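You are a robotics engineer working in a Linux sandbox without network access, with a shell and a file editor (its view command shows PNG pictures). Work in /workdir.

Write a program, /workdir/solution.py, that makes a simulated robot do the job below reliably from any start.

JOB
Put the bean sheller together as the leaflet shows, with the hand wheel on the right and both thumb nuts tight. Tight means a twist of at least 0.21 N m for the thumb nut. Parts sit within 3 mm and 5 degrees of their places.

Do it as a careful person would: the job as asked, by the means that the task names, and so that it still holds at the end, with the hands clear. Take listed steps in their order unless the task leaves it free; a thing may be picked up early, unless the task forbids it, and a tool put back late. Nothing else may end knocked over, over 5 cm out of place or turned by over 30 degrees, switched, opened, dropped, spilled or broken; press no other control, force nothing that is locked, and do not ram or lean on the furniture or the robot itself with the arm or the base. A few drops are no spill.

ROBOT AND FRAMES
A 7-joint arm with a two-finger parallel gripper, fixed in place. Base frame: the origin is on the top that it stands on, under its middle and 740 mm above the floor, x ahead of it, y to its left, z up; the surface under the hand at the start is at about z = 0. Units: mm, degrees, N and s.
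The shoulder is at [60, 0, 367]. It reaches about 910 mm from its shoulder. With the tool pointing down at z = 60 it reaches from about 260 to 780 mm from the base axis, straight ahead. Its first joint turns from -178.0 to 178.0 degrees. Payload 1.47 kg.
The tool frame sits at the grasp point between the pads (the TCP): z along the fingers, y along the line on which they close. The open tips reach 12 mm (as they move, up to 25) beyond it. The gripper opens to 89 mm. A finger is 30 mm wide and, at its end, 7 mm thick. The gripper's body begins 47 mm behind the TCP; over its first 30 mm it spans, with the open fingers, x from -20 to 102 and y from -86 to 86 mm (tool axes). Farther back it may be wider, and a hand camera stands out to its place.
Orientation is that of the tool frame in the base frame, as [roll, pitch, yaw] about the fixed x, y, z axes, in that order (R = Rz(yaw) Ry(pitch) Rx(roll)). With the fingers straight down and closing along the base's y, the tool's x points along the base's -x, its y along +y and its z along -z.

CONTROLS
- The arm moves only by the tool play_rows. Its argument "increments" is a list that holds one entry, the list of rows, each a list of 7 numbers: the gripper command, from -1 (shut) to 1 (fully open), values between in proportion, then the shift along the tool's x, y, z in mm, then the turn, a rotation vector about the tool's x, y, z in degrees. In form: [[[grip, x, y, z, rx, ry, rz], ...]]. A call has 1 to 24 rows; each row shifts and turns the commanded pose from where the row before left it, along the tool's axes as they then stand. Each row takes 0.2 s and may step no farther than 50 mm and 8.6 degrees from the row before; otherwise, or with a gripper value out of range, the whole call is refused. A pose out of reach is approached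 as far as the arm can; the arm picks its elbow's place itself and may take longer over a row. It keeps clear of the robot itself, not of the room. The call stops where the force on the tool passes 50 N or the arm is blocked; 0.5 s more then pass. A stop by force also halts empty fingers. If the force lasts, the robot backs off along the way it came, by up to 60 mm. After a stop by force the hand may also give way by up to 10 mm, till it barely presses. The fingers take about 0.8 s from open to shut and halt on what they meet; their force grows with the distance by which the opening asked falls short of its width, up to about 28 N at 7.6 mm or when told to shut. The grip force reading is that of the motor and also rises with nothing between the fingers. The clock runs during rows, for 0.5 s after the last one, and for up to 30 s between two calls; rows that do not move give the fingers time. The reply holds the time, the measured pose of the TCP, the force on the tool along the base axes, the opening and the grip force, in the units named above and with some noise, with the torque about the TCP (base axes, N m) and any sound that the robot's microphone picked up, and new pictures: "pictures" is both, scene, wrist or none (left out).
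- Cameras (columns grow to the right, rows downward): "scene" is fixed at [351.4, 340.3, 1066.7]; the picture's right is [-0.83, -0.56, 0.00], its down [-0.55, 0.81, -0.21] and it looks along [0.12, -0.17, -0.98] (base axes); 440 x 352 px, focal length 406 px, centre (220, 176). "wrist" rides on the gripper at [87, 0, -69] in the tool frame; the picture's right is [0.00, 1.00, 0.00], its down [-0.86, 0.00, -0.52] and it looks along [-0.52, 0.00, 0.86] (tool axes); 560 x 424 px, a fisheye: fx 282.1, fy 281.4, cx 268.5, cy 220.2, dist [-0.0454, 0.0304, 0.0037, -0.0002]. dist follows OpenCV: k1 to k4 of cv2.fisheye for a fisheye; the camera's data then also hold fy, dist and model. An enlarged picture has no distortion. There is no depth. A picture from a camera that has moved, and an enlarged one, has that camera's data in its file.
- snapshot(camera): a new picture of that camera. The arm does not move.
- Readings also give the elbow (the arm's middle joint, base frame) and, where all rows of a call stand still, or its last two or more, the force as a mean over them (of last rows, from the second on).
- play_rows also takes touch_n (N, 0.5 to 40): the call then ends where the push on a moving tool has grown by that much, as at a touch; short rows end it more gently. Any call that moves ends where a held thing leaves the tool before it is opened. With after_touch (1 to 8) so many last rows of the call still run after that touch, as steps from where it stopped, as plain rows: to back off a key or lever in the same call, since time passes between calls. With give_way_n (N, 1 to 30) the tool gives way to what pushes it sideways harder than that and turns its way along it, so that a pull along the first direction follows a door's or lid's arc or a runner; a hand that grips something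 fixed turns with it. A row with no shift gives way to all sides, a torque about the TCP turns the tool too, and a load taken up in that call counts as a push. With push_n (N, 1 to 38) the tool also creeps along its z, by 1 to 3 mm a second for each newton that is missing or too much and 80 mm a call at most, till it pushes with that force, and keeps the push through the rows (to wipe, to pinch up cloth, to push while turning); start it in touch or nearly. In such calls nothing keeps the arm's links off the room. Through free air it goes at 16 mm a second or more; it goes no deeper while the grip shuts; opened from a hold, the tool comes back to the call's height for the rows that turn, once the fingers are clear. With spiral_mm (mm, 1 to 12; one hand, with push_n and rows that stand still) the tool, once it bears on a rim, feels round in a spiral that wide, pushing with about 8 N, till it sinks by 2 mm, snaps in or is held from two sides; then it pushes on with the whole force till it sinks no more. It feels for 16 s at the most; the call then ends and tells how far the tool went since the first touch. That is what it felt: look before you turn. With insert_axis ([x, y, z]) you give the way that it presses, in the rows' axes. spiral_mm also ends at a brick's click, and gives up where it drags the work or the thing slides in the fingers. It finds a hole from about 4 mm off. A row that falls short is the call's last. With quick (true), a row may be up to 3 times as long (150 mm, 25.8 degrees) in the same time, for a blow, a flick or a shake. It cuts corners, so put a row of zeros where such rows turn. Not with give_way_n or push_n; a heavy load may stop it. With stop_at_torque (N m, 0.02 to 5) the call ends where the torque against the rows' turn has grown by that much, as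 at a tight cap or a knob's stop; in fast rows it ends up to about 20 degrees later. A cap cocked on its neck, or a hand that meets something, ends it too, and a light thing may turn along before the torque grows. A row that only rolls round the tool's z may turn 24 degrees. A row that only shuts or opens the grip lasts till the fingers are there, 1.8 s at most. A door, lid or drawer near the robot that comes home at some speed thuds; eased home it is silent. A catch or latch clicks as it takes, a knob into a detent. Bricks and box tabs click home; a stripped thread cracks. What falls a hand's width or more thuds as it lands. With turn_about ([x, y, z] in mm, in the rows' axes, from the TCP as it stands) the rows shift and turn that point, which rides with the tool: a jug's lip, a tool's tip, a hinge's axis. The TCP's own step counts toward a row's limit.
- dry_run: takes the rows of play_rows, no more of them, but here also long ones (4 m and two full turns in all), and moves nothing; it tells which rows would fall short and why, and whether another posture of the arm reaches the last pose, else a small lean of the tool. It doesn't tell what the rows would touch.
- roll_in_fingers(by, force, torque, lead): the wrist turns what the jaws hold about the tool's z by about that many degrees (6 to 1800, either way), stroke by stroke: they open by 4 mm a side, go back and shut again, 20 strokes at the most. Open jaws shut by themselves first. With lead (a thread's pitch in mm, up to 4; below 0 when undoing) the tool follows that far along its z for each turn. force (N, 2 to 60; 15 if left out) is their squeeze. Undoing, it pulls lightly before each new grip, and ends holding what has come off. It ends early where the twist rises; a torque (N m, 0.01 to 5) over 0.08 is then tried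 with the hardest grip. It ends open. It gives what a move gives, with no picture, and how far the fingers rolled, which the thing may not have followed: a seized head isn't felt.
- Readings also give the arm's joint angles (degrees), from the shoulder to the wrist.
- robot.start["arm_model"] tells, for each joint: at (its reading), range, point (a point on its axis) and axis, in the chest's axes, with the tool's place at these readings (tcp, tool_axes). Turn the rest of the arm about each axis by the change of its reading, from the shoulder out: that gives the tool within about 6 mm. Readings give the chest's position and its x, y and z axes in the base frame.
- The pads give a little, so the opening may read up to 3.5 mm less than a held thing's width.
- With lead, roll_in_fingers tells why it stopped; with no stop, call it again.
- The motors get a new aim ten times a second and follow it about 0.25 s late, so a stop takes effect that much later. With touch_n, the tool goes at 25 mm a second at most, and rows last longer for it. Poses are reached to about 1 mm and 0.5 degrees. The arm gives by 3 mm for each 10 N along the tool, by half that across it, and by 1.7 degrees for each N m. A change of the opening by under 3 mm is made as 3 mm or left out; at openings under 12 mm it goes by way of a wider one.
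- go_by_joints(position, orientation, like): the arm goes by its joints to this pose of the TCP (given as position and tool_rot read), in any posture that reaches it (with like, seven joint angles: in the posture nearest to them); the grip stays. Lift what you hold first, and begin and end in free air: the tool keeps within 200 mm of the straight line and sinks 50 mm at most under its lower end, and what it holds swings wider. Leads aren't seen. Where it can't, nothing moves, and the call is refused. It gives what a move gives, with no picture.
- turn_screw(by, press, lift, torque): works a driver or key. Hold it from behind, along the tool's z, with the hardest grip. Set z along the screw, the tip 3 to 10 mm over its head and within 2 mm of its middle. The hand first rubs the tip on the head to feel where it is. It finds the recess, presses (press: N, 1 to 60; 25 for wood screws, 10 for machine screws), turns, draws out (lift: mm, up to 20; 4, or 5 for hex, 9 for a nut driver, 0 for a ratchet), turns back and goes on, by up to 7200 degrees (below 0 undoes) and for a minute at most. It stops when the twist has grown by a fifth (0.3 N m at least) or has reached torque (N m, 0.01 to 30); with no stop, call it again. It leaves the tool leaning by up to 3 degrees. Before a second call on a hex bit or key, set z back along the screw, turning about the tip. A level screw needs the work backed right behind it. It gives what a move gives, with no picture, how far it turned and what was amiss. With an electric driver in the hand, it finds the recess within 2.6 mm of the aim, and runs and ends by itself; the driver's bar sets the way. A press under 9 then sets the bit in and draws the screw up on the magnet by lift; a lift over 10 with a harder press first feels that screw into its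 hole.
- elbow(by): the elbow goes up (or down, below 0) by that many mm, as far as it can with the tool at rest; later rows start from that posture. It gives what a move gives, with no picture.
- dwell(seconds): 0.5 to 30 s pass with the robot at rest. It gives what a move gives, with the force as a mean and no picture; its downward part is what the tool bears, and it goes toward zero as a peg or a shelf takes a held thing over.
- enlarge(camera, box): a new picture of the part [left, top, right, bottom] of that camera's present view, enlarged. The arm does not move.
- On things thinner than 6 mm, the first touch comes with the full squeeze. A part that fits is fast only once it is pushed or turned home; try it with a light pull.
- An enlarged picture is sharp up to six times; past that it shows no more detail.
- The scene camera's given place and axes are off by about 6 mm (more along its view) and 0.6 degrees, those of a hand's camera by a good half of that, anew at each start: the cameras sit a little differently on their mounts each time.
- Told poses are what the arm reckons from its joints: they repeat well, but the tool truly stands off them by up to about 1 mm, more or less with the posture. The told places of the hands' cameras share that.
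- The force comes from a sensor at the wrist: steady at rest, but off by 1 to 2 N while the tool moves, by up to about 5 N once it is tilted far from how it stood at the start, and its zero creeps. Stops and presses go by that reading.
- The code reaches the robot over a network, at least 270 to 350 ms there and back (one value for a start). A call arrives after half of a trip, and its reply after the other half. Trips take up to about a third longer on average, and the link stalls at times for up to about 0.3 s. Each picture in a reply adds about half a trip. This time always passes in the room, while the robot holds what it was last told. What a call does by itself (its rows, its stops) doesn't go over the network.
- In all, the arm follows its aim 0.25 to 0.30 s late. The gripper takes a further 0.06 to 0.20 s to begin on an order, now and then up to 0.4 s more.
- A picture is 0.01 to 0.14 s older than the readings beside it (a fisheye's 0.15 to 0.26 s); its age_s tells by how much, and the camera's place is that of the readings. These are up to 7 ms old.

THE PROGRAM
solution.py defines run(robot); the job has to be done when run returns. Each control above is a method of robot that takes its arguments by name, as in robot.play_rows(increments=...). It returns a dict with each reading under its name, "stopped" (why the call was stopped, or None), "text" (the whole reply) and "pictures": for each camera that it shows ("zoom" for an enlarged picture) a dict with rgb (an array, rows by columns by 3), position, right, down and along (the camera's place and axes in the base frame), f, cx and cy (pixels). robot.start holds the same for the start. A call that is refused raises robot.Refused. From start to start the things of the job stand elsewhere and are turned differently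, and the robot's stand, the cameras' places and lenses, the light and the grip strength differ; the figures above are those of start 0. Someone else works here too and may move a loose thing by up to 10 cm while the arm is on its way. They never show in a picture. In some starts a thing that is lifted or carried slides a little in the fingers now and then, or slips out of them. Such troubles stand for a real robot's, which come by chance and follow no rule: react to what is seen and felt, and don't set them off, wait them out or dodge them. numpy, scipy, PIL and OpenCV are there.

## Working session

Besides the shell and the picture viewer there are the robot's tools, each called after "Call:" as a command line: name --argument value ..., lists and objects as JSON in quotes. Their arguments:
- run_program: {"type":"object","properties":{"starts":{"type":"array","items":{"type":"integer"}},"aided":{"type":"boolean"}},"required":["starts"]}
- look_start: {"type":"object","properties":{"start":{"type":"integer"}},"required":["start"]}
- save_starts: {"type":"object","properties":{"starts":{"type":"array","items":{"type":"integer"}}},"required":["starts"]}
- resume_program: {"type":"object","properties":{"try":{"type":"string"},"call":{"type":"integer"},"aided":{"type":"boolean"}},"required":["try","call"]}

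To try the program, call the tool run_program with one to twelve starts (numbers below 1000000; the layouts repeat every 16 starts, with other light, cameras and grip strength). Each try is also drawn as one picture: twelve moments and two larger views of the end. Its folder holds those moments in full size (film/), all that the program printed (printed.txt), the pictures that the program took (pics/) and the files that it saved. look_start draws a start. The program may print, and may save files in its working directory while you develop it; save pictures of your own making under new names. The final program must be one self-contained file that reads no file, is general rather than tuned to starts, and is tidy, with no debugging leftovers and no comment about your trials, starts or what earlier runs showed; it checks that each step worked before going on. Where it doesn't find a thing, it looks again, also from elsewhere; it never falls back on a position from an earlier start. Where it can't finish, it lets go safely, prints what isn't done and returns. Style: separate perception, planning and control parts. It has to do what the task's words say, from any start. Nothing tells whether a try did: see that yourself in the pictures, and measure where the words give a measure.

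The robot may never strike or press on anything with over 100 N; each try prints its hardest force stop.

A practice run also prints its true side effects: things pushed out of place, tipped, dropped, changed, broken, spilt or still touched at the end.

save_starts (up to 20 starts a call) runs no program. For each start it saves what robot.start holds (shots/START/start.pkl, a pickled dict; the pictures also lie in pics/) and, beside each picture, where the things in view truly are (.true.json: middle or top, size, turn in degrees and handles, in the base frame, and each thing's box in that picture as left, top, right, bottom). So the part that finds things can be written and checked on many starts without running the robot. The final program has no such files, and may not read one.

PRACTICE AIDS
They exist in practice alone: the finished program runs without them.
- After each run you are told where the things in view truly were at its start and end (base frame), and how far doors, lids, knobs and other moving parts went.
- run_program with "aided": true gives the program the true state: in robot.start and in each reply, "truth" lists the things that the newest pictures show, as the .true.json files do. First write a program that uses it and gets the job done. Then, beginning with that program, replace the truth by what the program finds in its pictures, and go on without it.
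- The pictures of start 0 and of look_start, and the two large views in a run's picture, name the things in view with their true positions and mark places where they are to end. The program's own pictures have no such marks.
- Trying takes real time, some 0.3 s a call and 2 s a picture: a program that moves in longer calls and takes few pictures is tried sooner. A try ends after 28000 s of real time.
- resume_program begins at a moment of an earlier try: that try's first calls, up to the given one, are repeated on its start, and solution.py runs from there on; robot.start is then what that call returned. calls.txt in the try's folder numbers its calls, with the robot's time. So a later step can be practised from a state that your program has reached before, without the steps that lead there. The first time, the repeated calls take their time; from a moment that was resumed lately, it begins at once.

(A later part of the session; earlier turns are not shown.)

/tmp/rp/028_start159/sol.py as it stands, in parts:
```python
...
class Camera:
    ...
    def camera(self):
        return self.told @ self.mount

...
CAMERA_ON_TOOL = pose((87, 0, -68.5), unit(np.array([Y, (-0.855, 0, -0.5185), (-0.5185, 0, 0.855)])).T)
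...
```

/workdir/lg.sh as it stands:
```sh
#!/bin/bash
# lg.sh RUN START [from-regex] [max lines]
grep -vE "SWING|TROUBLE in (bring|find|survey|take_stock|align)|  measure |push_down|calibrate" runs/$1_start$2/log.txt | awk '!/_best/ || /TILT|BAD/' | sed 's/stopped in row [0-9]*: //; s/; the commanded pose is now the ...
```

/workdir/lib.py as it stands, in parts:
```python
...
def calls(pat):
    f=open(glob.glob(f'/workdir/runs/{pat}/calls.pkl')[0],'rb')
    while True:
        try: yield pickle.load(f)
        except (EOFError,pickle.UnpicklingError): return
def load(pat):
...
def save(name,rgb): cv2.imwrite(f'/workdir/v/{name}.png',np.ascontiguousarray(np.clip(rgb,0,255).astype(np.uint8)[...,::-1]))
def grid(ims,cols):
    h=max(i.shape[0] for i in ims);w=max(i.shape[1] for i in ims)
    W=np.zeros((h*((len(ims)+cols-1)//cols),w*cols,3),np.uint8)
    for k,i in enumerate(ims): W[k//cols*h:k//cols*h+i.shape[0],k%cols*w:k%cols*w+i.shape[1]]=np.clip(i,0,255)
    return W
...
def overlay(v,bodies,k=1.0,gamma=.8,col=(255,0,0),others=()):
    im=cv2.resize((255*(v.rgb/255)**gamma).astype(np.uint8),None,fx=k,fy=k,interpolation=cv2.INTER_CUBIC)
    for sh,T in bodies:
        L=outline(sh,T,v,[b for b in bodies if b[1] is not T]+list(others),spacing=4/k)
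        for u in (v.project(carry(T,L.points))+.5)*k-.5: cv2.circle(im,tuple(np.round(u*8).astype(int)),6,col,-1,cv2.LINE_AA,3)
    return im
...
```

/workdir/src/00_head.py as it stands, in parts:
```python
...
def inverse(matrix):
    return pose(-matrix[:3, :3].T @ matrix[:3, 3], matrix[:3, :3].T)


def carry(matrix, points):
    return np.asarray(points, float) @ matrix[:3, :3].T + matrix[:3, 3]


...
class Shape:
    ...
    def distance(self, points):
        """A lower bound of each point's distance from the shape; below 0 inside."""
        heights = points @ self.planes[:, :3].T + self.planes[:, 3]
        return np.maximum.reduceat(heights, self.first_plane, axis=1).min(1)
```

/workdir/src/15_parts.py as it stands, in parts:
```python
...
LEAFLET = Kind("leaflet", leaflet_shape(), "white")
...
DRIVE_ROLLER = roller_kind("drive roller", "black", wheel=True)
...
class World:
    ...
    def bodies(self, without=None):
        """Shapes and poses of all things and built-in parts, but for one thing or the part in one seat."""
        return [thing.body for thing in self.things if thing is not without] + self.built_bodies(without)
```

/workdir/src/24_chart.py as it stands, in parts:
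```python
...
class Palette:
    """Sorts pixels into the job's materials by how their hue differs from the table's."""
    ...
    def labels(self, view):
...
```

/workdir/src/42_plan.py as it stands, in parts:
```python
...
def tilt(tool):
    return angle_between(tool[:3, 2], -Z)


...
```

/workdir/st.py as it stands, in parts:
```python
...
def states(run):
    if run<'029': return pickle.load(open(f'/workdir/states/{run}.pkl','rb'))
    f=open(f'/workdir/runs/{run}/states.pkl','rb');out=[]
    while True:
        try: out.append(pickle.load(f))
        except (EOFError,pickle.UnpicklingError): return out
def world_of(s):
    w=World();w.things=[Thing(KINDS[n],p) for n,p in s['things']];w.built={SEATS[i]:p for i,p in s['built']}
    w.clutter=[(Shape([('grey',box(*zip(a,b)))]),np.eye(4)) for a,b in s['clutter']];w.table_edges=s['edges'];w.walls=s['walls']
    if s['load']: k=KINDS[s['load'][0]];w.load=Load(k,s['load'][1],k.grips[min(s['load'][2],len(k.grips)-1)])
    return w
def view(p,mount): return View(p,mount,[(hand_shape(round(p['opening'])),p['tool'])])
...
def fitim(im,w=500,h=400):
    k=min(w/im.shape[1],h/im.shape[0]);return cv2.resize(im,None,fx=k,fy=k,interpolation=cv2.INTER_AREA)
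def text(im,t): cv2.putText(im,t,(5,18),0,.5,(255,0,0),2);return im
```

View /workdir/runs/031_start177/film.png

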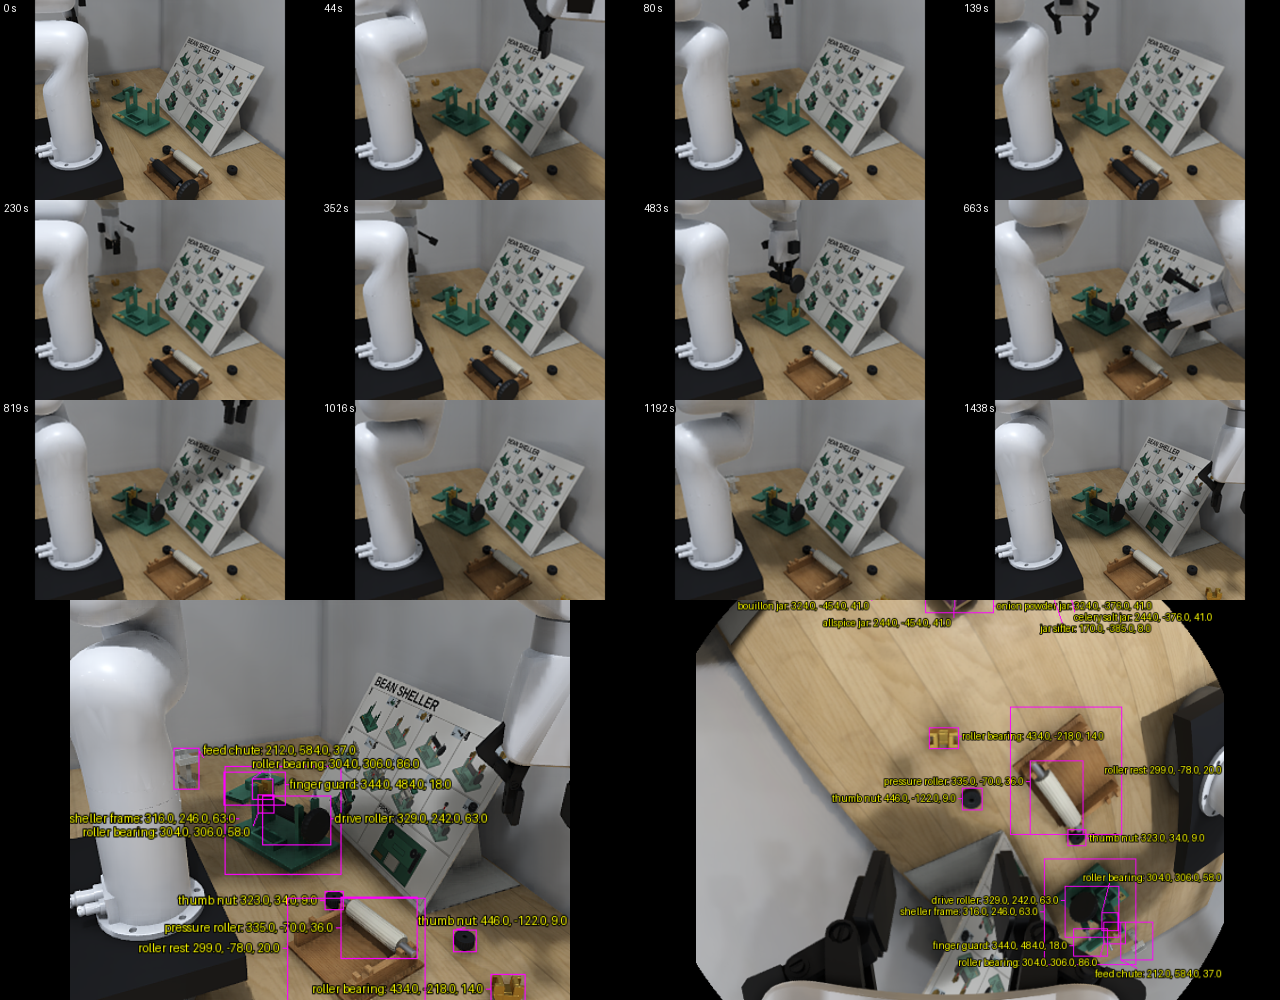

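```bash
cd /workdir && cat lib.py d1.py && cat > e1.py <<'EOF'
from st import *
run=sys.argv[1];S=load(run);st=states(run)
sv=[s for s in st if s[0]=='survey'][-1]
pal=Palette.__new__(Palette);pal.table=sv[4];print(pal.table)
COL=np.array([(200,160,110),(0,200,0),(255,255,0),(140,60,0),(0,0,0),(255,255,255),(255,0,255),(60,60,160)],np.uint8)
ims=[]
for i in map(int,sys.argv[2:]):
    v=view(S[i],sv[3]['mount']);ims+=[text(fitim(v.rgb.copy(),400,330),str(i)),fitim(COL[pal.labels(v)],400,330)]
save('e1',grid(ims,4))
EOF
python3 e1.py 031_start177 97 98 99 166 167 168
```

```text
import glob,pickle,sys,time
for _f in sorted(glob.glob('/workdir/src/*.py')): exec(compile(open(_f).read(),_f,'exec'))
np.set_printoptions(suppress=True,precision=2,linewidth=170)
def calls(pat):
    f=open(glob.glob(f'/workdir/runs/{pat}/calls.pkl')[0],'rb')
    while True:
        try: yield pickle.load(f)
        except (EOFError,pickle.UnpicklingError): return
def load(pat):
    if glob.glob(f'/workdir/runs/{pat}/shots.pkl'): return pickle.load(open(glob.glob(f'/workdir/runs/{pat}/shots.pkl')[0],'rb'))
    S=[];n=-1
    for name,k,r,tag in calls(pat):
        if r is None: continue
        n+=1
        if 'position' in r: l=r
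        if n: S+=[dict(p,call=n,tag=tag,truth=r.get('truth'),tool=pose(l['position'],Rotation.from_euler('xyz',l['tool_rot'],degrees=True).as_matrix()),opening=l['grip_width']) for p in r.get('pictures',{}).values()]
    return S
def save(name,rgb): cv2.imwrite(f'/workdir/v/{name}.png',np.ascontiguousarray(np.clip(rgb,0,255).astype(np.uint8)[...,::-1]))
def grid(ims,cols):
    h=max(i.shape[0] for i in ims);w=max(i.shape[1] for i in ims)
    W=np.zeros((h*((len(ims)+cols-1)//cols),w*cols,3),np.uint8)
    for k,i in enumerate(ims): W[k//cols*h:k//cols*h+i.shape[0],k%cols*w:k%cols*w+i.shape[1]]=np.clip(i,0,255)
    return W
def P(x,y,yaw,z=0): return shift(x,y,z)@turn(Z,yaw)
def PT(t,z=0): return P(t['centre'][0],t['centre'][1],t['yaw'],z)
def overlay(v,bodies,k=1.0,gamma=.8,col=(255,0,0),others=()):
    im=cv2.resize((255*(v.rgb/255)**gamma).astype(np.uint8),None,fx=k,fy=k,interpolation=cv2.INTER_CUBIC)
    for sh,T in bodies:
        L=outline(sh,T,v,[b for b in bodies if b[1] is not T]+list(others),spacing=4/k)
        for u in (v.project(carry(T,L.points))+.5)*k-.5: cv2.circle(im,tuple(np.round(u*8).astype(int)),6,col,-1,cv2.LINE_AA,3)
    return im
def truth_of(S):
    out={}
    for p in S:
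        for t in p.get('truth') or []: out[(t['name'],tuple(t['centre']))]=t
    return list(out.values())
from st import *
D=pickle.load(open('drops.pkl','rb'))
ims=[];rng=np.random.default_rng(0)
ROWS=[]
_ag=agreement
def agreement(th,v,l):
    r=_ag(th,v,l) if v else .5
    if v: ROWS.append((th,r))
    return r
for i in (eval(sys.argv[1]) if len(sys.argv)>1 else range(len(D))):
    x=D[i];kind=KINDS[x['kind']];t=x['truth'];c=np.array(t['centre'])
    views=[view(p,x['mount']) for p in x['shots']];pal=Palette.__new__(Palette);pal.table=x['table']
    known=[(KINDS[n].shape,p) for n,p in x['things']]
    hid=lambda v:np.mean(depth_along(known,v.camera[:3,3],unit(circle(c,12)-v.camera[:3,3]))<np.linalg.norm(c-v.camera[:3,3])-12)
    views=sorted(views,key=lambda v:round(hid(v)*3))[:3]
    ch=Chart.__new__(Chart);ch.palette=pal;ch.known=known;ch.edges=x['edges'];ch.views=ch.labels=[]
    ROWS.clear();t0=time.time();th=ch.fallen(kind,c+rng.uniform(-1,1,3)*(6,6,20),views)
    print(i,kind.name,t['tilt'],f'{time.time()-t0:.1f}s','->',th and f't{angle_between(th.place[:3,2],Z):.0f} d{(th.middle-c).round(1)} low {kind.shape.lowest(th.place):.1f}','||',' | '.join(f'{a:.2f} t{angle_between(h.place[:3,2],Z):.0f} d{np.linalg.norm(h.middle-c):.1f}' for h,a in sorted(ROWS,key=lambda r:-r[1])[:3]),flush=True)
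    if th: ims+=[text(fitim(overlay(v,[th.body],others=known),250,250),f'{i}') for v in views]
save('pv',grid(ims,6))
[ 0.14 -0.27]
```

View /workdir/v/e1.png

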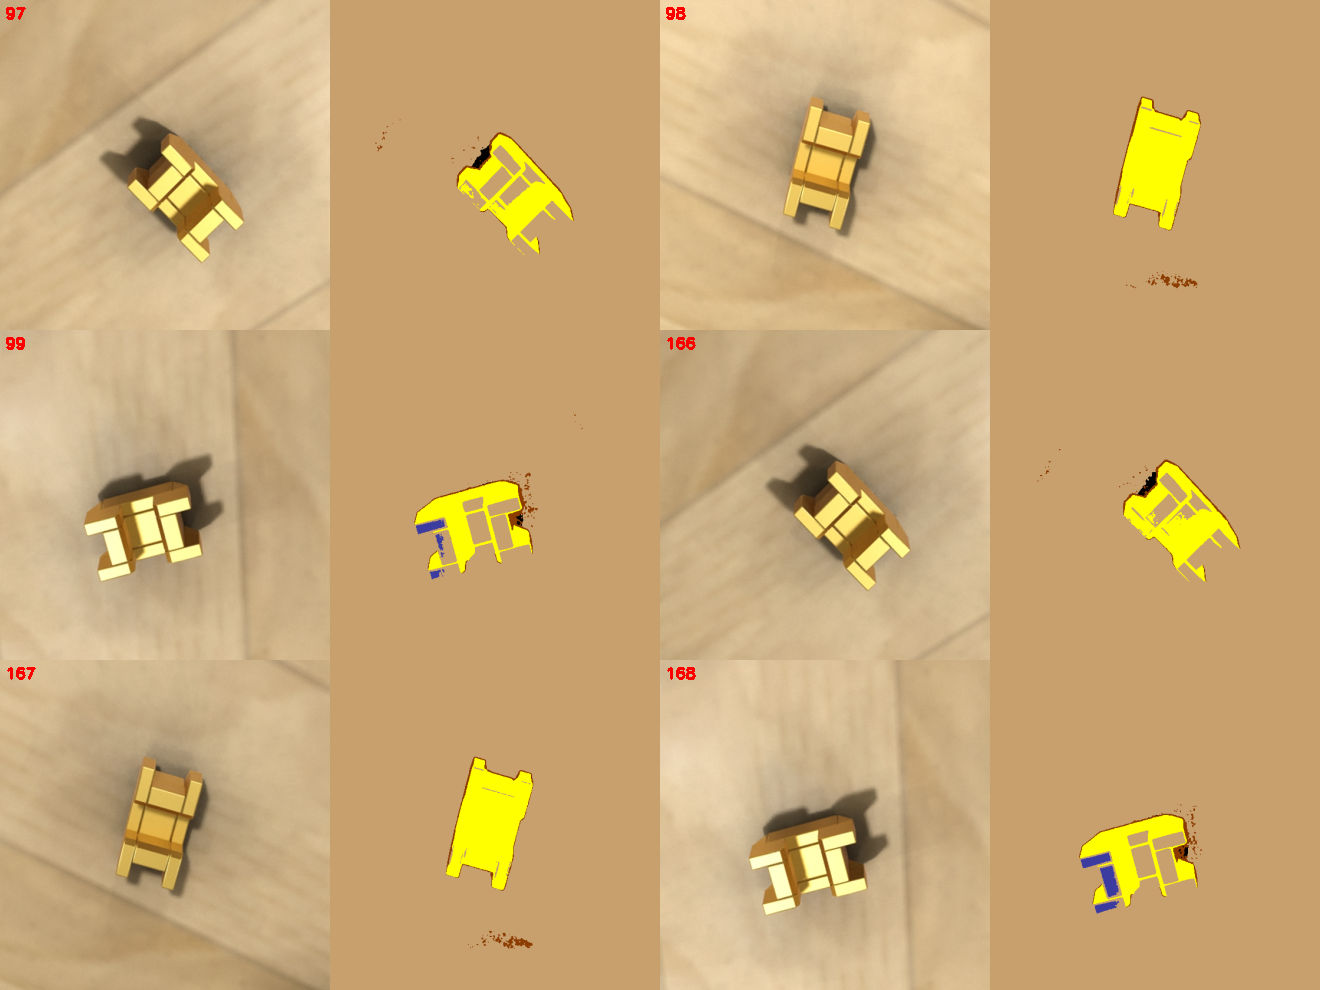

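```bash
cd /workdir && cat b2.py && python3 - <<'EOF'
from st import *
n=-1
for name,k,r,tag in calls('031_start177'):
    if r is not None: n+=1
    if 402<=n<=456:
        if r is None: print(n,name,'REFUSED',np.round(k['like']),np.round(k['position']));continue
        if 'position' in r: print(n,name,tag,np.round(r['joint angles']),np.round(r['position']),np.round(k['like']) if 'like' in k else '',r['stopped'] or '')
EOF
```

```text
from lib import *
import sys
name=sys.argv[1];a,b=int(sys.argv[2]),int(sys.argv[3])
C=[(n,k,{a:b for a,b in r.items() if a!='pictures'},t) for n,k,r,t in calls(name) if r is not None]
tool=lambda r:pose(r['position'],Rotation.from_euler('xyz',r['tool_rot'],degrees=True).as_matrix())
last=None
for i,(n,k,r,t) in enumerate(C):
    if 'position' not in r: continue
    T=tool(r)
    if a<=i<=b:
        cmd=np.zeros(3);rot=np.zeros(3)
        if n=='play_rows':
            R=np.array(k['increments'][0]);cmd=last[:3,:3]@R[:,1:4].sum(0);rot=last[:3,:3]@R[:,4:].sum(0)
        print(i,n[:5],len(k['increments'][0]) if n=='play_rows' else ' ','cmd',cmd.round(1),rot.round(1),'moved',(T[:3,3]-last[:3,3]).round(1),'F',np.array(r['force']),np.array(r['joint angles']),r['stopped'] or '')
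    last=T
print(C[a+3][2]['text'])
403 go_by_joints pick [ 60.  -3.  -9. 143.  -0.  40.  30.] [304. 307. 204.] [ 60.  -3.  -9. 143.  -0.  40.  30.] 
404 go_by_joints pick [ 21.   8.   6. 134.   1.  59. -33.] [373. 161. 173.] [ 21.   8.   5. 134.   1.  59. -33.] 
405 go_by_joints pick [-18.  19.  19. 124.   3.  78. -96.] [373.  32. 172.] [-18.  19.  19. 124.   2.  78. -96.] 
406 go_by_joints pick [ -57.   30.   33.  114.    4.   97. -159.] [345. -78. 209.] [ -57.   30.   33.  114.    4.   97. -159.] 
407 go_by_joints pick [ -55.   35.   31.  114.    2.   92. -158.] [345. -79. 169.] [ -56.   35.   32.  114.    1.   92. -158.] 
408 play_rows pick [ -55.   35.   31.  114.    2.   92. -158.] [345. -79. 169.]  
409 dwell measure [ -55.   35.   31.  114.    2.   92. -158.] [345. -79. 169.]  
411 play_rows pick [ -55.   33.   32.  137.    3.   72. -159.] [264.  -2. 103.]  
412 dwell measure [ -55.   33.   32.  137.    3.   72. -159.] [264.  -3. 103.]  
414 play_rows pick [ -50.   44.   29.  154.    1.   44. -157.] [168.  80.  30.]  
415 play_rows pick [ -50.   44.   29.  153.    1.   44. -157.] [168.  80.  30.]  
416 play_rows pick [ -51.   41.   31.  155.    2.   45. -157.] [168.  81.  41.]  
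417 play_rows pick [ -56.   36.   32.  114.    1.   93. -158.] [348. -77. 168.]  
418 dwell measure_load [ -56.   36.   32.  114.    1.   92. -158.] [348. -77. 168.]  
420 play_rows bring [ -56.   36.   32.  114.    1.   93. -158.] [348. -77. 169.]  
421 go_by_joints put_down [ -57.   31.   34.  114.    3.   98. -158.] [348. -77. 210.] [ -56.   30.   33.  113.    4.   97. -159.] 
422 go_by_joints put_down [-39.   7.  -6. 114. -51.  40. -80.] [ 420. -475.  362.] [-37.   7.  -8. 114. -50.  40. -80.] 
422 go_by_joints REFUSED [ -19.  -16.  -49.  115. -104.  -18.   -2.] [ 366. -461.  591.]
423 play_rows put_down [-41.   1. -10. 114. -64.  26. -61.] [ 426. -506.  454.]  
424 play_rows put_down [-44.  -4. -13. 115. -75.  10. -43.] [ 419. -508.  529.]  
425 play_rows put_down [-49.  -8. -16. 115. -87.  -7. -22.] [ 400. -490.  576.]  
426 play_rows put_down [ -8. -25. -53. 127. -64.  -8. -49.] [ 365. -461.  590.]  
426 go_by_joints REFUSED [  -0.  -39.  -90.  116. -158.  -75.   76.] [ 131. -279.  429.]
427 play_rows put_down [ -0. -37. -61. 131. -63. -13. -49.] [ 344. -441.  614.]  
428 play_rows put_down [ 10. -69. -62. 138. -62.   6. -58.] [ 316. -406.  601.]  
429 play_rows put_down [  8. -92. -59. 144. -47.  29. -66.] [ 274. -366.  558.]  
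430 play_rows put_down [  -3. -101.  -59.  145.  -31.   54.  -64.] [ 212. -323.  495.]  
431 play_rows put_down [-16. -95. -62. 139. -18.  80. -58.] [ 131. -279.  429.]  
431 go_by_joints REFUSED [ -42.    6.  -63.  123. -137.  -81.   35.] [ 168. -287.  377.]
432 play_rows put_down [-19. -80. -62. 137. -35.  57. -44.] [  81. -409.  433.]  
433 play_rows put_down [-23. -67. -62. 135. -53.  34. -30.] [  27. -491.  488.]  
434 play_rows put_down [-27. -52. -62. 132. -70.  12. -18.] [  30. -522.  558.]  
435 play_rows put_down [-29. -40. -63. 131. -82. -10. -10.] [  95. -514.  583.]  
436 play_rows put_down [-12. -67. -65. 141. -71.  12. -44.] [ 171. -468.  532.]  
437 play_rows put_down [ -9. -84. -63. 148. -49.  42. -66.] [ 201. -388.  441.]  
438 play_rows put_down [-11. -84. -61. 143. -28.  76. -66.] [ 169. -287.  378.]  
438 go_by_joints REFUSED [ -83.   51.  -36.  129. -115.  -88.   -7.] [ 131. -279.  169.]
439 play_rows put_down [-16. -72. -58. 140. -48.  58. -53.] [ 111. -408.  404.]  
440 play_rows put_down [-20. -59. -58. 137. -69.  42. -40.] [  72. -486.  452.]  
441 play_rows put_down [-17. -49. -63. 135. -89.  30. -30.] [  84. -527.  462.]  
442 play_rows put_down [  -7.  -48.  -76.  135. -102.   22.  -30.] [ 123. -534.  398.]  
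443 play_rows put_down [ -2. -55. -91. 141. -87.  17. -56.] [ 146. -490.  285.]  
444 play_rows put_down [-10. -73. -98. 150. -59.  35. -84.] [ 147. -389.  192.]  
445 play_rows put_down [ -22.  -82. -106.  149.  -36.   60.  -91.] [ 132. -278.  168.]  
446 play_rows put_down [  -3.  -84. -124.  154.  -52.   35.  -82.] [ 242. -258.  106.]  
447 play_rows put_down [  38.  -88. -139.  143.  -72.   -0.  -59.] [ 370. -233.   39.]  
448 play_rows put_down [  38.  -89. -140.  142.  -72.   -0.  -60.] [ 370. -233.   30.]  stopped in row 6: the force on the tool changed by as much as was asked; the commanded pose now lies on the row's line, as far along as the tool got
449 play_rows put_down [  38.  -89. -140.  142.  -72.   -0.  -60.] [ 370. -233.   30.]  
450 play_rows put_down [ -22.  -82. -106.  149.  -36.   60.  -90.] [ 132. -278.  169.]  
451 play_rows take_stock [ -22.  -82. -106.  149.  -36.   60.  -90.] [ 132. -278.  169.]  
452 go_by_joints survey [-23. -56. -71. 119. -25.  81. -30.] [ -44. -389.  375.] [-24. -55. -71. 119. -24.  81. -30.] 
453 go_by_joints survey [-26. -27. -35.  88. -11. 101.  30.] [ 141. -356.  628.] [-25. -27. -35.  88. -12. 101.  30.] 
454 go_by_joints survey [-18.   1.  -8.  57.   0. 122.  90.] [ 401. -167.  661.] [-26.   0.   0.  58.   0. 122.  90.] 
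455 go_by_joints survey [-26.  -9.  -0.  91.  -0.  98.  90.] [ 426. -179.  545.] [-26.  -9.   0.  91.   0.  98.  90.] 
456 go_by_joints survey [-26. -19.  -0. 124.  -0.  75.  90.] [ 401. -167.  400.] [-26. -19.  -0. 124.   0.  75.  90.] 
```

```bash
cd /workdir && ./lg.sh 031 181 "SEAT drive" 60 300; echo; ./lg.sh 031 179 "SEAT right upper" 24 400
```

```text
#243 p44 SEAT drive roller 343.5
#255 p46 pick [126 -179 22.] lean 8 tilt 29 cost 4.4 spare 2 w 27.1 26.9 [-81 -2 9 146 5 64 50.]
#257 p47 measure_load [0.4 -0.6 -0.6 -0.1 -0.1 -0.2] [0.65, 0.63, 0.63]
#262 p48 measure_load [0.9 0.7 0 0 0.6 -0.2] [0.59, 0.61, 0.48]
#267 p50 align [-0.1 0.2 0.2 0.1 -0.8 0.4] [0.1 -0 -0.1 -0 0 -0.1] 0.66
#273 p50 sink_to [-0.1 0 -0 ] 6
#274 p50 lower False [0.2 -0.5 12.7 -0.1 -0.1 -0 ] [1 -1 0.] [16 6 -3 157 -21 45 -13.]
#277 p51 align [0.7 0.1 1.4 0 -4.5 0 ] [0 -0.1 -0.1 -0 0 -0.1] 0.6
#283 p51 sink_to [-0.5 0.5 0.1] 6
#284 p51 lower False [0.4 -0.4 13.1 0 -0.2 -0.1] [2 -1 0.] [14 2 -4 161 -21 40 -14.]
#287 p52 align [0.2 -0.1 0.5 -0 -4.9 -0.1] [0 0.3 0.4 -0 -0 -0.1] 0.65
#294 p52 sink_to [0.5 0.3 -0.3] 7
#295 p52 lower False [0 -0.5 12.9 0.1 0 0.1] [1 -0 0.] [13 -1 -5 164 -20 35 -17.]
#298 p53 align [5.2 0.2 1.9 0.2 -7.8 0.6] [-1.4 1.6 -0 0 -0 -0.4] 0.46
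#314 p53 sink_to [-0.5 -0.4 0.4] 16
#315 p53 lower False [-1.4 0.5 17.4 0 0.3 0.4] [-2 -1 0.] [10 -9 -8 172 -21 28 -22.]
#318 p54 align [-4.3 -0.3 1.6 -0.1 -9.3 -0.7] [-0.1 1.2 -0.6 0 0 0.1] 0.47
#330 p54 sink_to [-0.3 -0.9 8 ] 12
#331 p54 lower False [-0.3 0.6 25.2 0.4 0.6 -0.5] [1 1 -1.] [10 -16 -13 178 -17 21 -30.]
#334 p55 align [-0.3 -0 -2.8 0.3 5.9 -0.1] [-0.1 0 -0.6 0 0 0.3] 0.57
#350 p55 sink_to [-0.6 -0.4 -0.4] 16
#351 p55 lower False [0.3 -0.4 19.2 0.9 0.6 1.1] [3 0 -2.] [10 -9 -9 173 -18 24 -26.]
#354 p56 align [-1.1 -0.4 -3 0.3 6.7 -0.6] [-1.4 -0.1 -0.1 -0 0 0.2] 0.58
#363 p56 sink_to [-0.4 -0.5 -0.9] 9
#364 p56 lower False [-0.3 0 23.1 1 0.5 0.8] [-3 -3 1.] [11 -6 -5 168 -19 32 -20.]
#367 p57 align [-0.2 0.2 -0.4 0.1 1.1 0.4] [-0.3 -0.3 0.4 0 -0 0.1] 0.63
#373 p57 sink_to [0 -0.5 -0.4] 6
#374 p57 lower False [-0.3 -0.4 22.9 1 0.5 0.8] [-1 0 -0.] [11 -6 -5 168 -20 33 -20.]
#382 p57 put_down [366 258 22.] lean 22 tilt 8
#414 p67 survey 558.8 lacking [] frame -0 0 -0 0 0 kept 9 clutter 23 172
#421 p69 TROUBLE in measure the drive roller is not where it was
#422 p69 TROUBLE in pick the drive roller is not where it was
#459 p81 inspect [0.6 0.5 25.7 -0.3 -0.5 -0.6] 0.2 []
#469 p84 _best drive roller 3 [475 295 21.] 0.58 0.85 0.67 t18 | 0.58 0.84 0.66 t10 | 0.49 0.71 0.52 t26 -> t18 1 -1 -1 -0 16 TILT {name: drive roller, centre: [474.0, 296.0, 22.0], size: [160.0, 64.0, 64.0], yaw: 125.0, tilt: 138, foot_top_z: [-35.0, 78.0]} BAD
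#469 p84 survey 639.8 lacking [] frame 1 0 0 0 0 kept 8 clutter 23 172
#480 p86 pick [475 295 22.] lean 18 tilt 5 cost 0.2 spare 25 w 27.1 26.9 [41 15 -3 126 -2 35 96.]
#482 p87 measure_load [0.8 -0.8 0.3 -0.4 -0.7 0 ] [0.74]
#486 p88 measure_load [-0.5 -0.1 -0.6 -0.1 0.1 -0.1] [0.74]
#491 p90 align [-0.3 0.3 0.3 -0.1 0.2 -0 ] [0 0.2 0.5 -0 -0 0 ] 0.76
#502 p90 sink_to [0.1 -0.1 -0 ] 11
#503 p90 lower True [-0.2 0.2 1.2 0.2 -0 0.2] [0 -0 0.] [-1 8 1 157 10 36 124.]
#508 p92 inspect [0.1 0.1 0.2 0.3 -0.8 0.1] 0.74 [(63.0, 117)]
#508 p92 SEAT left upper bearing 695.3
#519 p94 pick [591 -17 14.] lean 0 tilt 10 cost 0.2 spare 25 w 19.1 19.2 [0 14 -1 130 -2 26 9.]
#521 p95 measure_load [-0.6 -0.6 -1 0.3 -0.1 0.3] [0.8]
#529 p95 put_down [459 -35 14.] lean 0 tilt 10
#561 p105 survey 774.3 lacking [] frame -0 0 -0 0 0 kept 8 clutter 22 172
#573 p107 pick [459 -35 14.] lean 0 tilt 20 cost 0.6 spare 25 w 19.1 18.9 [-5 24 -0 109 0 67 0.]
#575 p108 measure_load [-0.3 -0.4 -1.6 -0 0.2 0 ] [0.86]
#580 p109 measure_load [-0.3 -0.5 0.3 0.2 -0.1 0.1] [0.84]
#585 p111 align [0.1 -0 -0.1 -0.2 0.2 -0 ] [-0.1 -0.1 0.3 -0 0 0 ] [0.82, 0.71]
#594 p111 sink_to [-0.1 0.5 -0.8] 9
#609 p112 measure_load [0.3 -0.1 -0.2 -0 -0.1 -0 ] [0.82]
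#618 p112 slide_in True aside 0.0 4.5:8 4.9:11 6.2:13 7.3:15/-1 8.1:16/-0 9.8:16/-0 11.3:16/1
#623 p114 inspect [-0.1 -0.5 0.2 -0.1 0.1 0.1] 0.82 [(86.0, 0)]
#623 p114 SEAT right upper bearing 856.9
#634 p116 pick [486 113 14.] lean 0 tilt 0 cost 0.1 spare 25 w 19.1 18.9 [15 8 -0 134 0 39 -80.]
#636 p117 measure_load [0.2 0.3 -0.7 0.2 0.2 -0 ] [0.84]
#640 p118 measure_load [0.4 -1.2 -0.1 -0.1 -0.2 0.2] [0.84]
#645 p120 align [-0.2 0 0.3 0.2 -0 -0 ] [-0.2 -0.1 -0.1 -0.1 -0 0.2] [0.84, 0.79]

#339 p59 SEAT right upper bearing 523.6
#351 p61 pick [547 129 13.] lean 0 tilt 10 cost 0.3 spare 24 w 19.1 19.2 [23 22 -2 113 -11 50 -57.]
#353 p62 measure_load [-0.3 -0.4 -0.8 -0.1 -0.3 0.4] [0.88]
#359 p63 measure_load [-0.7 0.6 -0.2 0.2 0 -0.1] [0.83]
#364 p65 align [0.1 -0.1 0.4 0.4 0 0 ] [-0.1 0.3 -0 0 -0 0.1] [0.81, 0.65]
#372 p65 sink_to [-0.1 -0.7 0 ] 8
#384 p65 slide_in False aside 0.0 3.0:9 3.4:12 4.0:15/-1 4.2:17/-0 4.3:23/1 4.4:25/0
#387 p66 align [0.2 -0.3 -0.3 0.3 0.2 -0.3] [-0 0.3 0.2 0 -0 0.1] [0.79, 0.65]
#396 p66 sink_to [0 -0.4 -0.8] 9
#407 p66 slide_in False aside 0.5 3.6:9 3.9:12 3.9:18/4 4.0:20/3 4.1:26/3
#410 p67 align [0.2 0.1 -0.2 0.2 0.4 0.1] [0.1 0 0.2 0 0 0 ] [0.81, 0.69]
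#424 p67 sink_to [0.1 0.6 -0.2] 14
#435 p67 slide_in False aside 1.0 4.3:8 4.3:13 4.3:15/-0 4.3:20/-2 4.5:23/-2
#438 p68 align [0.2 -0.5 -0.1 0.3 -0.1 -0.3] [-0 0.4 0.2 0 -0 0 ] [0.8, 0.74]
#451 p68 sink_to [0.3 -0.6 0.3] 13
#463 p68 slide_in False aside 0.5 4.6:10 4.6:13 4.6:18/-4 4.6:21/-4 4.8:26/-2
#466 p69 align [-0.4 0 -0.4 0.5 -0.2 0 ] [-0 0.2 0.2 0 0 0.1] [0.83, 0.72]
#475 p69 sink_to [0.2 -0.2 -0.6] 9
#495 p70 measure_load [-3.8 0.4 -3.7 -0.3 -3.4 0.3] [0.49, 0.82]
#502 p70 slide_in True aside 0.0 4.8:7 4.8:9 4.9:15/-3 4.9:18/-3 5.9:22/-1 6.1:23/-0 6.8:25/-1 7.6:28/-1 9.1:28/-2 10.3:28/-3 10.8:30/-3 13.1:28/-4
#507 p72 inspect [0.5 -0.4 17.4 -6.2 -2.2 0.1] 0.81 [(103.0, 7)]
#517 p72 sink_to [0.1 -0.3 -0 ] 7
#524 p72 STOP play_rows the held thing left the tool [-1.7, -1.0, 4.0] [290.8, -239.6, 125.4] 17.7
#530 p72 STOP play_rows the held thing left the tool [-0.5, -0.2, -0.1] [292.5, -236.2, 162.8] 20.1
```

```bash
cd /workdir && cat > e2.py <<'EOF'
# e2.py RUN pic... : overlay of world after the watched step that took this picture
from st import *
run=sys.argv[1];S=load(run);st=states(run);ims=[]
for i in map(int,sys.argv[2:]):
    s=min((s for s in st if s[0] in('measure','measure_load','align','inspect') and s[3]['pics']>i),key=lambda s:s[3]['pics'])
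    w=world_of(s[3]);v=view(S[i],s[3]['mount']);b=w.bodies()
    b=[x for x in b if np.linalg.norm(x[1][:3,3]-v.camera[:3,3])<500 and x[0] is not LEAFLET.shape]
    if w.load: b.append((w.load.kind.shape,S[i]['tool']@w.load.place))
    if s[0]=='measure': pass
    ims.append(text(fitim(overlay(v,b),700,560),f'{i} {s[0]}'))
save('e2',grid(ims,2))
EOF
python3 e2.py 031_start181 47 48 50 51
```

```text
(no output)
```

View /workdir/v/e2.png

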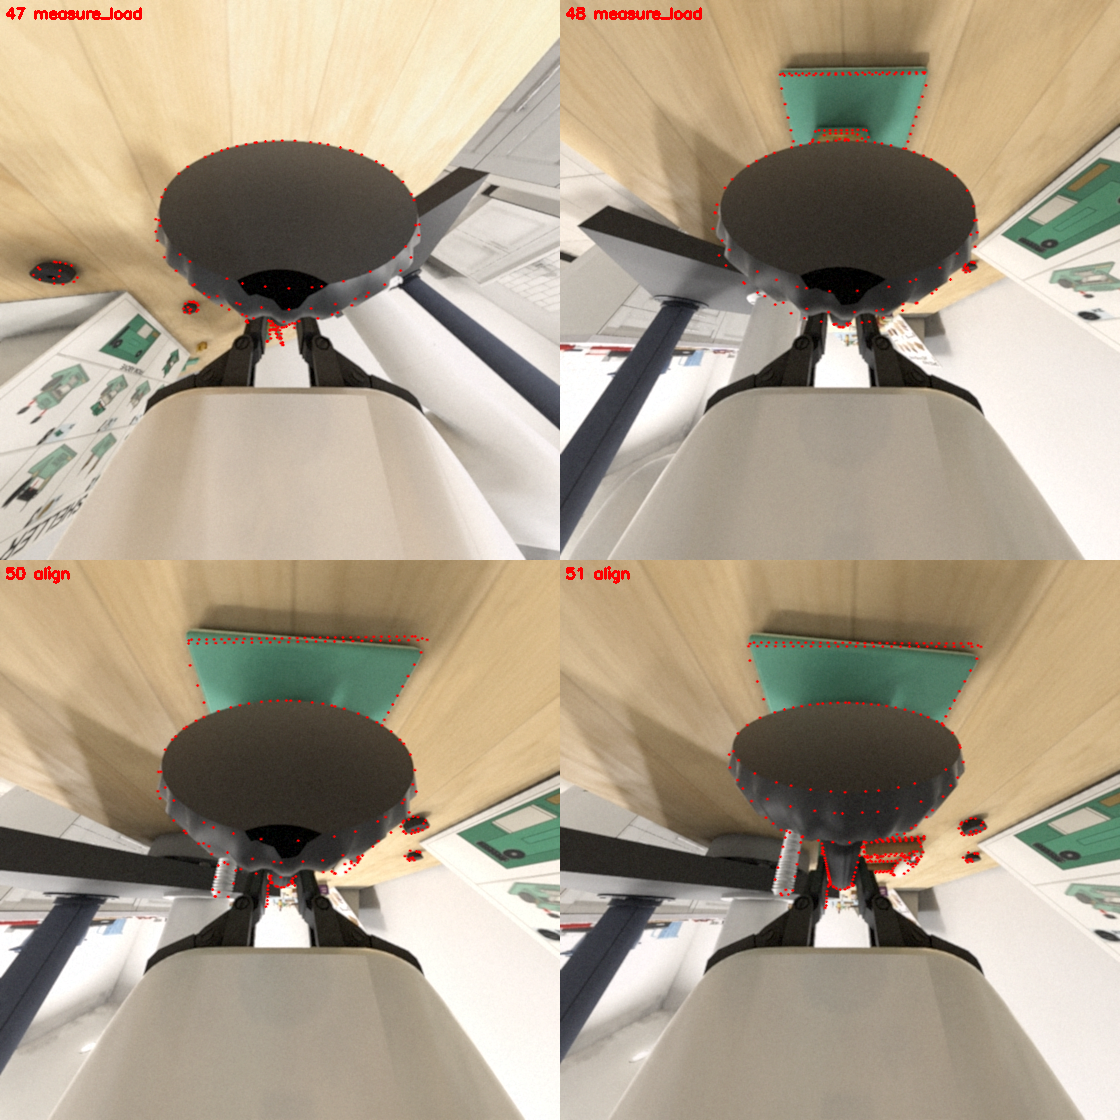

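```bash
cd /workdir && sed -n '/SEAT drive/,/lower False/p' runs/031_start181/log.txt | cut -c1-200; python3 - <<'EOF'
from st import *
import glob,os
for run in sorted(os.path.basename(p) for p in glob.glob('runs/031_*'))+sorted(os.path.basename(p)[:-4] for p in glob.glob('states/028*')):
    for s in states(run):
        if s[0]=='align' and s[3]['load'] and s[3]['load'][0]=='drive roller':
            L=s[3]['load'][1];print(run,'wheel in tool',carry(L,(81,0,0)).round(),'cam dist',DRIVE_ROLLER.shape.distance(carry(inverse(L),CAMERA_ON_TOOL[None,:3,3])).round(),'tilt',round(tilt(s[3]['tool'])));break
EOF
grep -h "measure frame" runs/031_*/log.txt | awk '{$1="";$2="";print}' | sed 's/measure frame//' | tr -d '[]' | awk '{if ($1>1.2||$1<-1.2||$2>1.2||$2<-1.2||$6>0.5||$6<-0.5||$7<0.58) print}'; grep -h "measure frame" runs/031_*/log.txt | wc -l
```

```text
#243 p44 SEAT drive roller 343.5
#248 p45   measure drive roller [ 2.   0.6 -0.5  0.   0.   0. ] [0.63]
#251 p46   measure drive roller [ 0.3  0.2  0.4  0.  -0.   0. ] [0.63]
#255 p46   pick [ 126. -179.   22.] lean 8 tilt 29 cost 4.4 spare 2 w 27.1 26.9 [-81.  -2.   9. 146.   5.  64.  50.]
#257 p47   measure_load [ 0.4 -0.6 -0.6 -0.1 -0.1 -0.2] [0.65, 0.63, 0.63]
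#262 p48   measure_load [ 0.9  0.7  0.   0.   0.6 -0.2] [0.59, 0.61, 0.48]
#263 p49   measure frame [ 2.  -2.  -0.2  0.   0.   3.2] [0.46]
#267 p50   align [-0.1  0.2  0.2  0.1 -0.8  0.4] [ 0.1 -0.  -0.1 -0.   0.  -0.1] 0.66
#273 p50   sink_to [-0.1  0.  -0. ] 6
#274 p50   lower False [ 0.2 -0.5 12.7 -0.1 -0.1 -0. ] [ 1. -1.  0.] [ 16.   6.  -3. 157. -21.  45. -13.]
031_start176 wheel in tool [-61.  -0.  18.] cam dist [71.] tilt 0
031_start177 wheel in tool [-63.  -1.  18.] cam dist [73.] tilt 0
031_start178 wheel in tool [-63.   1.  17.] cam dist [72.] tilt 0
031_start179 wheel in tool [-62.  -0.  18.] cam dist [71.] tilt 0
031_start180 wheel in tool [-62.   0.   7.] cam dist [86.] tilt 11
031_start181 wheel in tool [ 87.   0. -26.] cam dist [15.] tilt 31
028_start145 wheel in tool [-63.   0.  17.] cam dist [71.] tilt 0
028_start148 wheel in tool [-62.   1.  12.] cam dist [90.] tilt 11
028_start149 wheel in tool [ 87.   0. -25.] cam dist [16.] tilt 31
028_start151 wheel in tool [64.  0. 18.] cam dist [54.] tilt 0
028_start152 wheel in tool [63. -0. 18.] cam dist [54.] tilt 0
028_start154 wheel in tool [62. -0. 30.] cam dist [70.] tilt 13
028_start155 wheel in tool [-62.  -1.  17.] cam dist [71.] tilt 0
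028_start158 wheel in tool [-62.   0.  18.] cam dist [72.] tilt 0
028_start159 wheel in tool [60.  0. 10.] cam dist [55.] tilt 10
   -1.4 -0.8 -0.3 0. -0.1 -0.2 0.86
   2.2 0. 0.2 0.2 0. 0.1 0.74
   -1.5 0.2 -0.4 -0.1 0.2 0.1 0.76
    1.6 -2. -1.1 0.1 0.1 0.1 0.74
    0.8 2.3 -0.3 -0.1 0.1 0.1 0.7
   -0.3 -2.5 -0.4 0.1 0.1 0.  0.75
    1.4 2.1 0. -0.1 0. 0.1 0.71
   -1.1 -1.3 -0. 0.3 0. -0.  0.73
   -0.1 1.9 -0.1 -0. 0. 0.1 0.79
    0.4 -2.1 0.2 -0.2 0.2 -0.3 0.66
   -1.1 2.5 -0. -0. -0. 0.1 0.74
    1.3 -0.6 -0.5 0.1 -0.1 -0.1 0.82
    1.5 0.2 -0.2 -0. 0.1 0.1 0.73
    0.8 1.3 0. 0.1 -0. -0.1 0.75
   -1.4 -1.6 0.1 -0. 0. 0.2 0.77
   -1.5 -2.2 0.2 0. 0. 0.2 0.96
    1.5 -0. -0.2 -0.1 -0.1 0.  0.83
    1.4 -0.8 0.1 0.1 0.1 -0.  0.76
   -1.3 0. 0.5 -0.1 -0.1 0.  0.71
    2. -2. -0.2 0. 0. 3.2 0.46
    1.4 -1. 0.3 0.2 0.1 0.1 0.75
    1.6 0.9 -0.2 0.1 -0.1 0.2 0.66
134
```

```bash
cd /workdir && ./lg.sh 031 179 "#502" 24 400; echo; ./lg.sh 031 180 "SEAT left thumb" 40 300; echo;  ./lg.sh 031 176 "SEAT left lower" 16 300; grep -A3 "SEAT left lower" runs/031_start176/log.txt
```

```text
#502 p70 slide_in True aside 0.0 4.8:7 4.8:9 4.9:15/-3 4.9:18/-3 5.9:22/-1 6.1:23/-0 6.8:25/-1 7.6:28/-1 9.1:28/-2 10.3:28/-3 10.8:30/-3 13.1:28/-4
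#507 p72 inspect [0.5 -0.4 17.4 -6.2 -2.2 0.1] 0.81 [(103.0, 7)]
#517 p72 sink_to [0.1 -0.3 -0 ] 7
#524 p72 STOP play_rows the held thing left the tool [-1.7, -1.0, 4.0] [290.8, -239.6, 125.4] 17.7
#530 p72 STOP play_rows the held thing left the tool [-0.5, -0.2, -0.1] [292.5, -236.2, 162.8] 20.1
#531 p72 press_home
#534 p74 inspect [0.1 0.3 8.7 -0.4 -1.4 0.1] 0.8 [(94.0, 2)]
#561 p82 survey 830.2 lacking [] frame -1 0 -0 -0 0 kept 6 clutter 75 257
#565 p84 inspect [-0.2 -0.1 8.1 -0.2 -1.4 -0.1] 0.88 [(94.0, 2)]
#575 p84 sink_to [-0 -0.1 -0.2] 7
#583 p84 STOP play_rows the force on the tool passed its limit at 50 N (the readings are from after the stop); the c [-1.8, -6.7, -2.4] [291.6, -239.6, 119.6] 15.6
#588 p84 press_home
#591 p86 inspect [0 0.2 0.4 -0.5 -1.1 0.5] 0.84 [(86.0, 1)]
#591 p86 SEAT pressure roller 873.3
#602 p88 pick [255 -390 36.] lean 0 tilt 0 cost 0.3 spare 23 w 27.1 26.9 [-63 9 -0 135 0 36 -150.]
#604 p89 measure_load [0.3 -0.2 0.2 -0.1 -0 0.1] [0.69, 0.67, 0.42]
#608 p90 measure_load [0.3 -0.1 -0.6 -0.2 0 0.1] [0.68, 0.68, 0.68]
#613 p92 align [0 -0.2 0.3 -0.1 -0.1 -0 ] [0.1 -0.1 -0 -0 -0 -0 ] 0.72
#625 p92 sink_to [-0.4 0 -1 ] 12
#626 p92 lower False [-0.1 -0 18.9 -0.2 0.1 -0 ] [-0 -0 -0.] [-35 -6 -2 164 -0 23 -120.]
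#629 p93 align [-0.2 -0.1 -0.1 -0.2 0 0.1] [0.1 -0.1 -0.1 0 -0 -0 ] 0.71
#636 p93 sink_to [-0.2 0 -1.1] 7
#637 p93 lower True [-0 0.4 1.2 0.1 -0 -0 ] [0 0 0.] [-34 -1 -2 164 -1 18 -119.]
#642 p95 inspect [-0.6 0.6 1.8 0.3 0.4 0.1] 0.67 [(91.0, 9)]

#646 p102 SEAT left thumb nut 940.7
#658 p104 TROUBLE in pick the fingers missed the thumb nut
#695 p116 inspect [-0 -2.2 12.6 -0.9 2.2 -0.1] 0.16 []
#704 p119 _best thumb nut 3 [584 -40 14.] 0.49 0.88 0.57 t180 | 0.35 0.87 0.63 t132 | 0.36 0.85 0.62 t44 -> t44 -1 1 2 -0 44 BAD
#704 p119 survey 1037.3 lacking [] frame -1 -0 0 -0 0 kept 2 clutter 46 164
#715 p121 pick [491 -218 9.] lean 0 tilt 0 cost 2.4 spare 4 w 27.9 28.0 [-27 15 -0 125 0 40 -72.]
#717 p122 measure_load [-0.5 0.1 -0.7 -0 0.1 -0.1] [0.83]
#721 p123 measure_load [0.3 0.2 0.1 -0.1 -0.1 0.1] [0.83]
#726 p125 align [-0.1 -0.2 0.1 0.1 0.3 0 ] [-0.1 -0.4 -0.3 -0 0 -0.1] [0.83, 0.84]
#733 p125 sink_to [0 -0.1 -0.7] 7
#734 p125 lower True [0.1 0.1 5.9 0.1 0.1 0.2] [0 0 1.] [8 23 1 117 -1 40 -11.]
#739 p127 inspect [-0.3 -0.1 5.5 -0.4 0.5 0.5] 0.86 [(128.0, 0)]
#792 p127 draw_up 0.35 260
#794 p127 tighten
#797 p129 inspect [0.3 0.1 -0.1 -0.9 -0.1 -0.1] 0.79 [(122.0, 0)]
#797 p129 SEAT right thumb nut 1203.1
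#801 p130 TROUBLE in measure the thumb nut is not where it was
#801 p130 TROUBLE in pick the thumb nut is not where it was
#840 p142 inspect [-0.5 0.2 1.3 2.1 2.5 0.2] 0.11 []
#849 p145 survey 1283.1 lacking [] frame 0 0 0 -0 0 kept 1 clutter 44 168
#860 p147 pick [583 -41 9.] lean 1 tilt 1 cost 0.5 spare 10 w 27.9 27.7 [-5 21 1 116 -0 42 -28.]
#862 p148 measure_load [0.2 0.1 -0.4 0.2 -0.4 0 ] [0.79]
#866 p149 measure_load [-0.1 -0.1 0.3 0.1 -0.1 0 ] [0.79]
#871 p151 align [-0.3 0.4 -0.1 -0 -0 -0.1] [-0.4 -0.1 -0 -0 0 -0 ] [0.82, 0.96]
#877 p151 sink_to [-0 0.4 0.3] 6
#878 p151 lower False [-0.5 0 9.4 0.2 -0.3 0.1] [-1 0 0.] [8 5 -3 143 -0 32 -15.]
#881 p152 align [0.2 -0.3 0.3 0.3 0.5 0.1] [-0.2 -0.2 -0 -0 0 -0 ] [0.84, 0.89]
#888 p152 sink_to [0.3 0.2 -0.3] 7
#889 p152 lower True [0.5 0.3 5.9 -0.2 0.1 -0 ] [0 0 1.] [8 5 -3 143 -0 31 -15.]
#894 p154 inspect [-0.5 -0.3 5.8 -0.3 0.3 0.6] 0.88 [(128.0, 0)]
#952 p154 draw_up 0.36 260
#954 p154 tighten
#957 p156 inspect [-0.2 0 0.1 -0.7 -0.5 -0.5] 0.83 [(122.0, 0)]
#959 p156 END 1468.2 cpu 72 MB 440

#0 p-1 SEAT left lower bearing 0.0
#97 p29 survey 164.9 lacking [] frame -1 0 0 0 0 kept 0 clutter 87 165
#108 p31 TROUBLE in pick the fingers missed the bearing
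#146 p43 inspect [0.5 0.1 11.4 1 -2.3 0.2] 0.14 []
#155 p46 survey 262.4 lacking [] frame -0 0 0 0 0 kept 10 clutter 97 139
#166 p48 pick [602 230 14.] lean 0 tilt 0 cost 0.0 spare 25 w 19.1 19.2 [23 32 0 99 0 49 -9.]
#168 p49 measure_load [-0.2 -0.1 -0.8 0 -0.5 -0.9] [0.85]
#172 p50 measure_load [-0.4 0.2 0.1 -0.2 -0.1 -0.1] [0.86]
#177 p52 align [0.4 -0.1 0.1 -0.1 0 0.1] [-0.1 0.4 0.4 -0 0 -0.1] [0.81, 0.67]
#185 p52 sink_to [-0.1 0.1 0.4] 8
#207 p53 measure_load [-1.8 0 -3.3 0.3 -3 0.3] [0.52, 0.84]
#227 p53 slide_in True aside 0.0 4.4:8 4.5:10 5.3:13 5.3:15/1 5.6:19/2 6.1:20/2 6.5:23/0 7.0:25/1 7.7:27/1 8.6:28/1 9.7:28/1 10.4:29/0 13.0:26/-3
#232 p55 inspect [-0.1 0.1 0 -0.5 0.5 -0.5] 0.76 [(58.0, 0)]
#232 p55 SEAT right lower bearing 374.8
#243 p57 pick [428 160 14.] lean 0 tilt 0 cost 0.0 spare 16 w 19.1 18.9 [24 2 0 142 -0 36 17.]
#245 p58 measure_load [0.6 0.1 -1.1 0.1 -0.2 -0.5] [0.86]
#0 p-1 SEAT left lower bearing 0.0
#42 p11    SWING [-28.  -5.  -0. 117.  -0.  68.  30.] [  7.   3.  -0. 113.   0.  64.   0.] [ -9.   3.  16. 113.  -1.  64.   0.] 1.6 2.5
#44 p12   _best frame 1 [536.  62.  63.] 0.68 0.97 0.83 t0 -> t0 2 4 0 0 0
#45 p12    SWING [ -9.   3.  16. 113.  -1.  64.   0.] [  7.   2.   0. 114.   0.  64. 120.] [ -5.   2.  13. 114.  -0.  64. 120.] 0.5 5.8
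```

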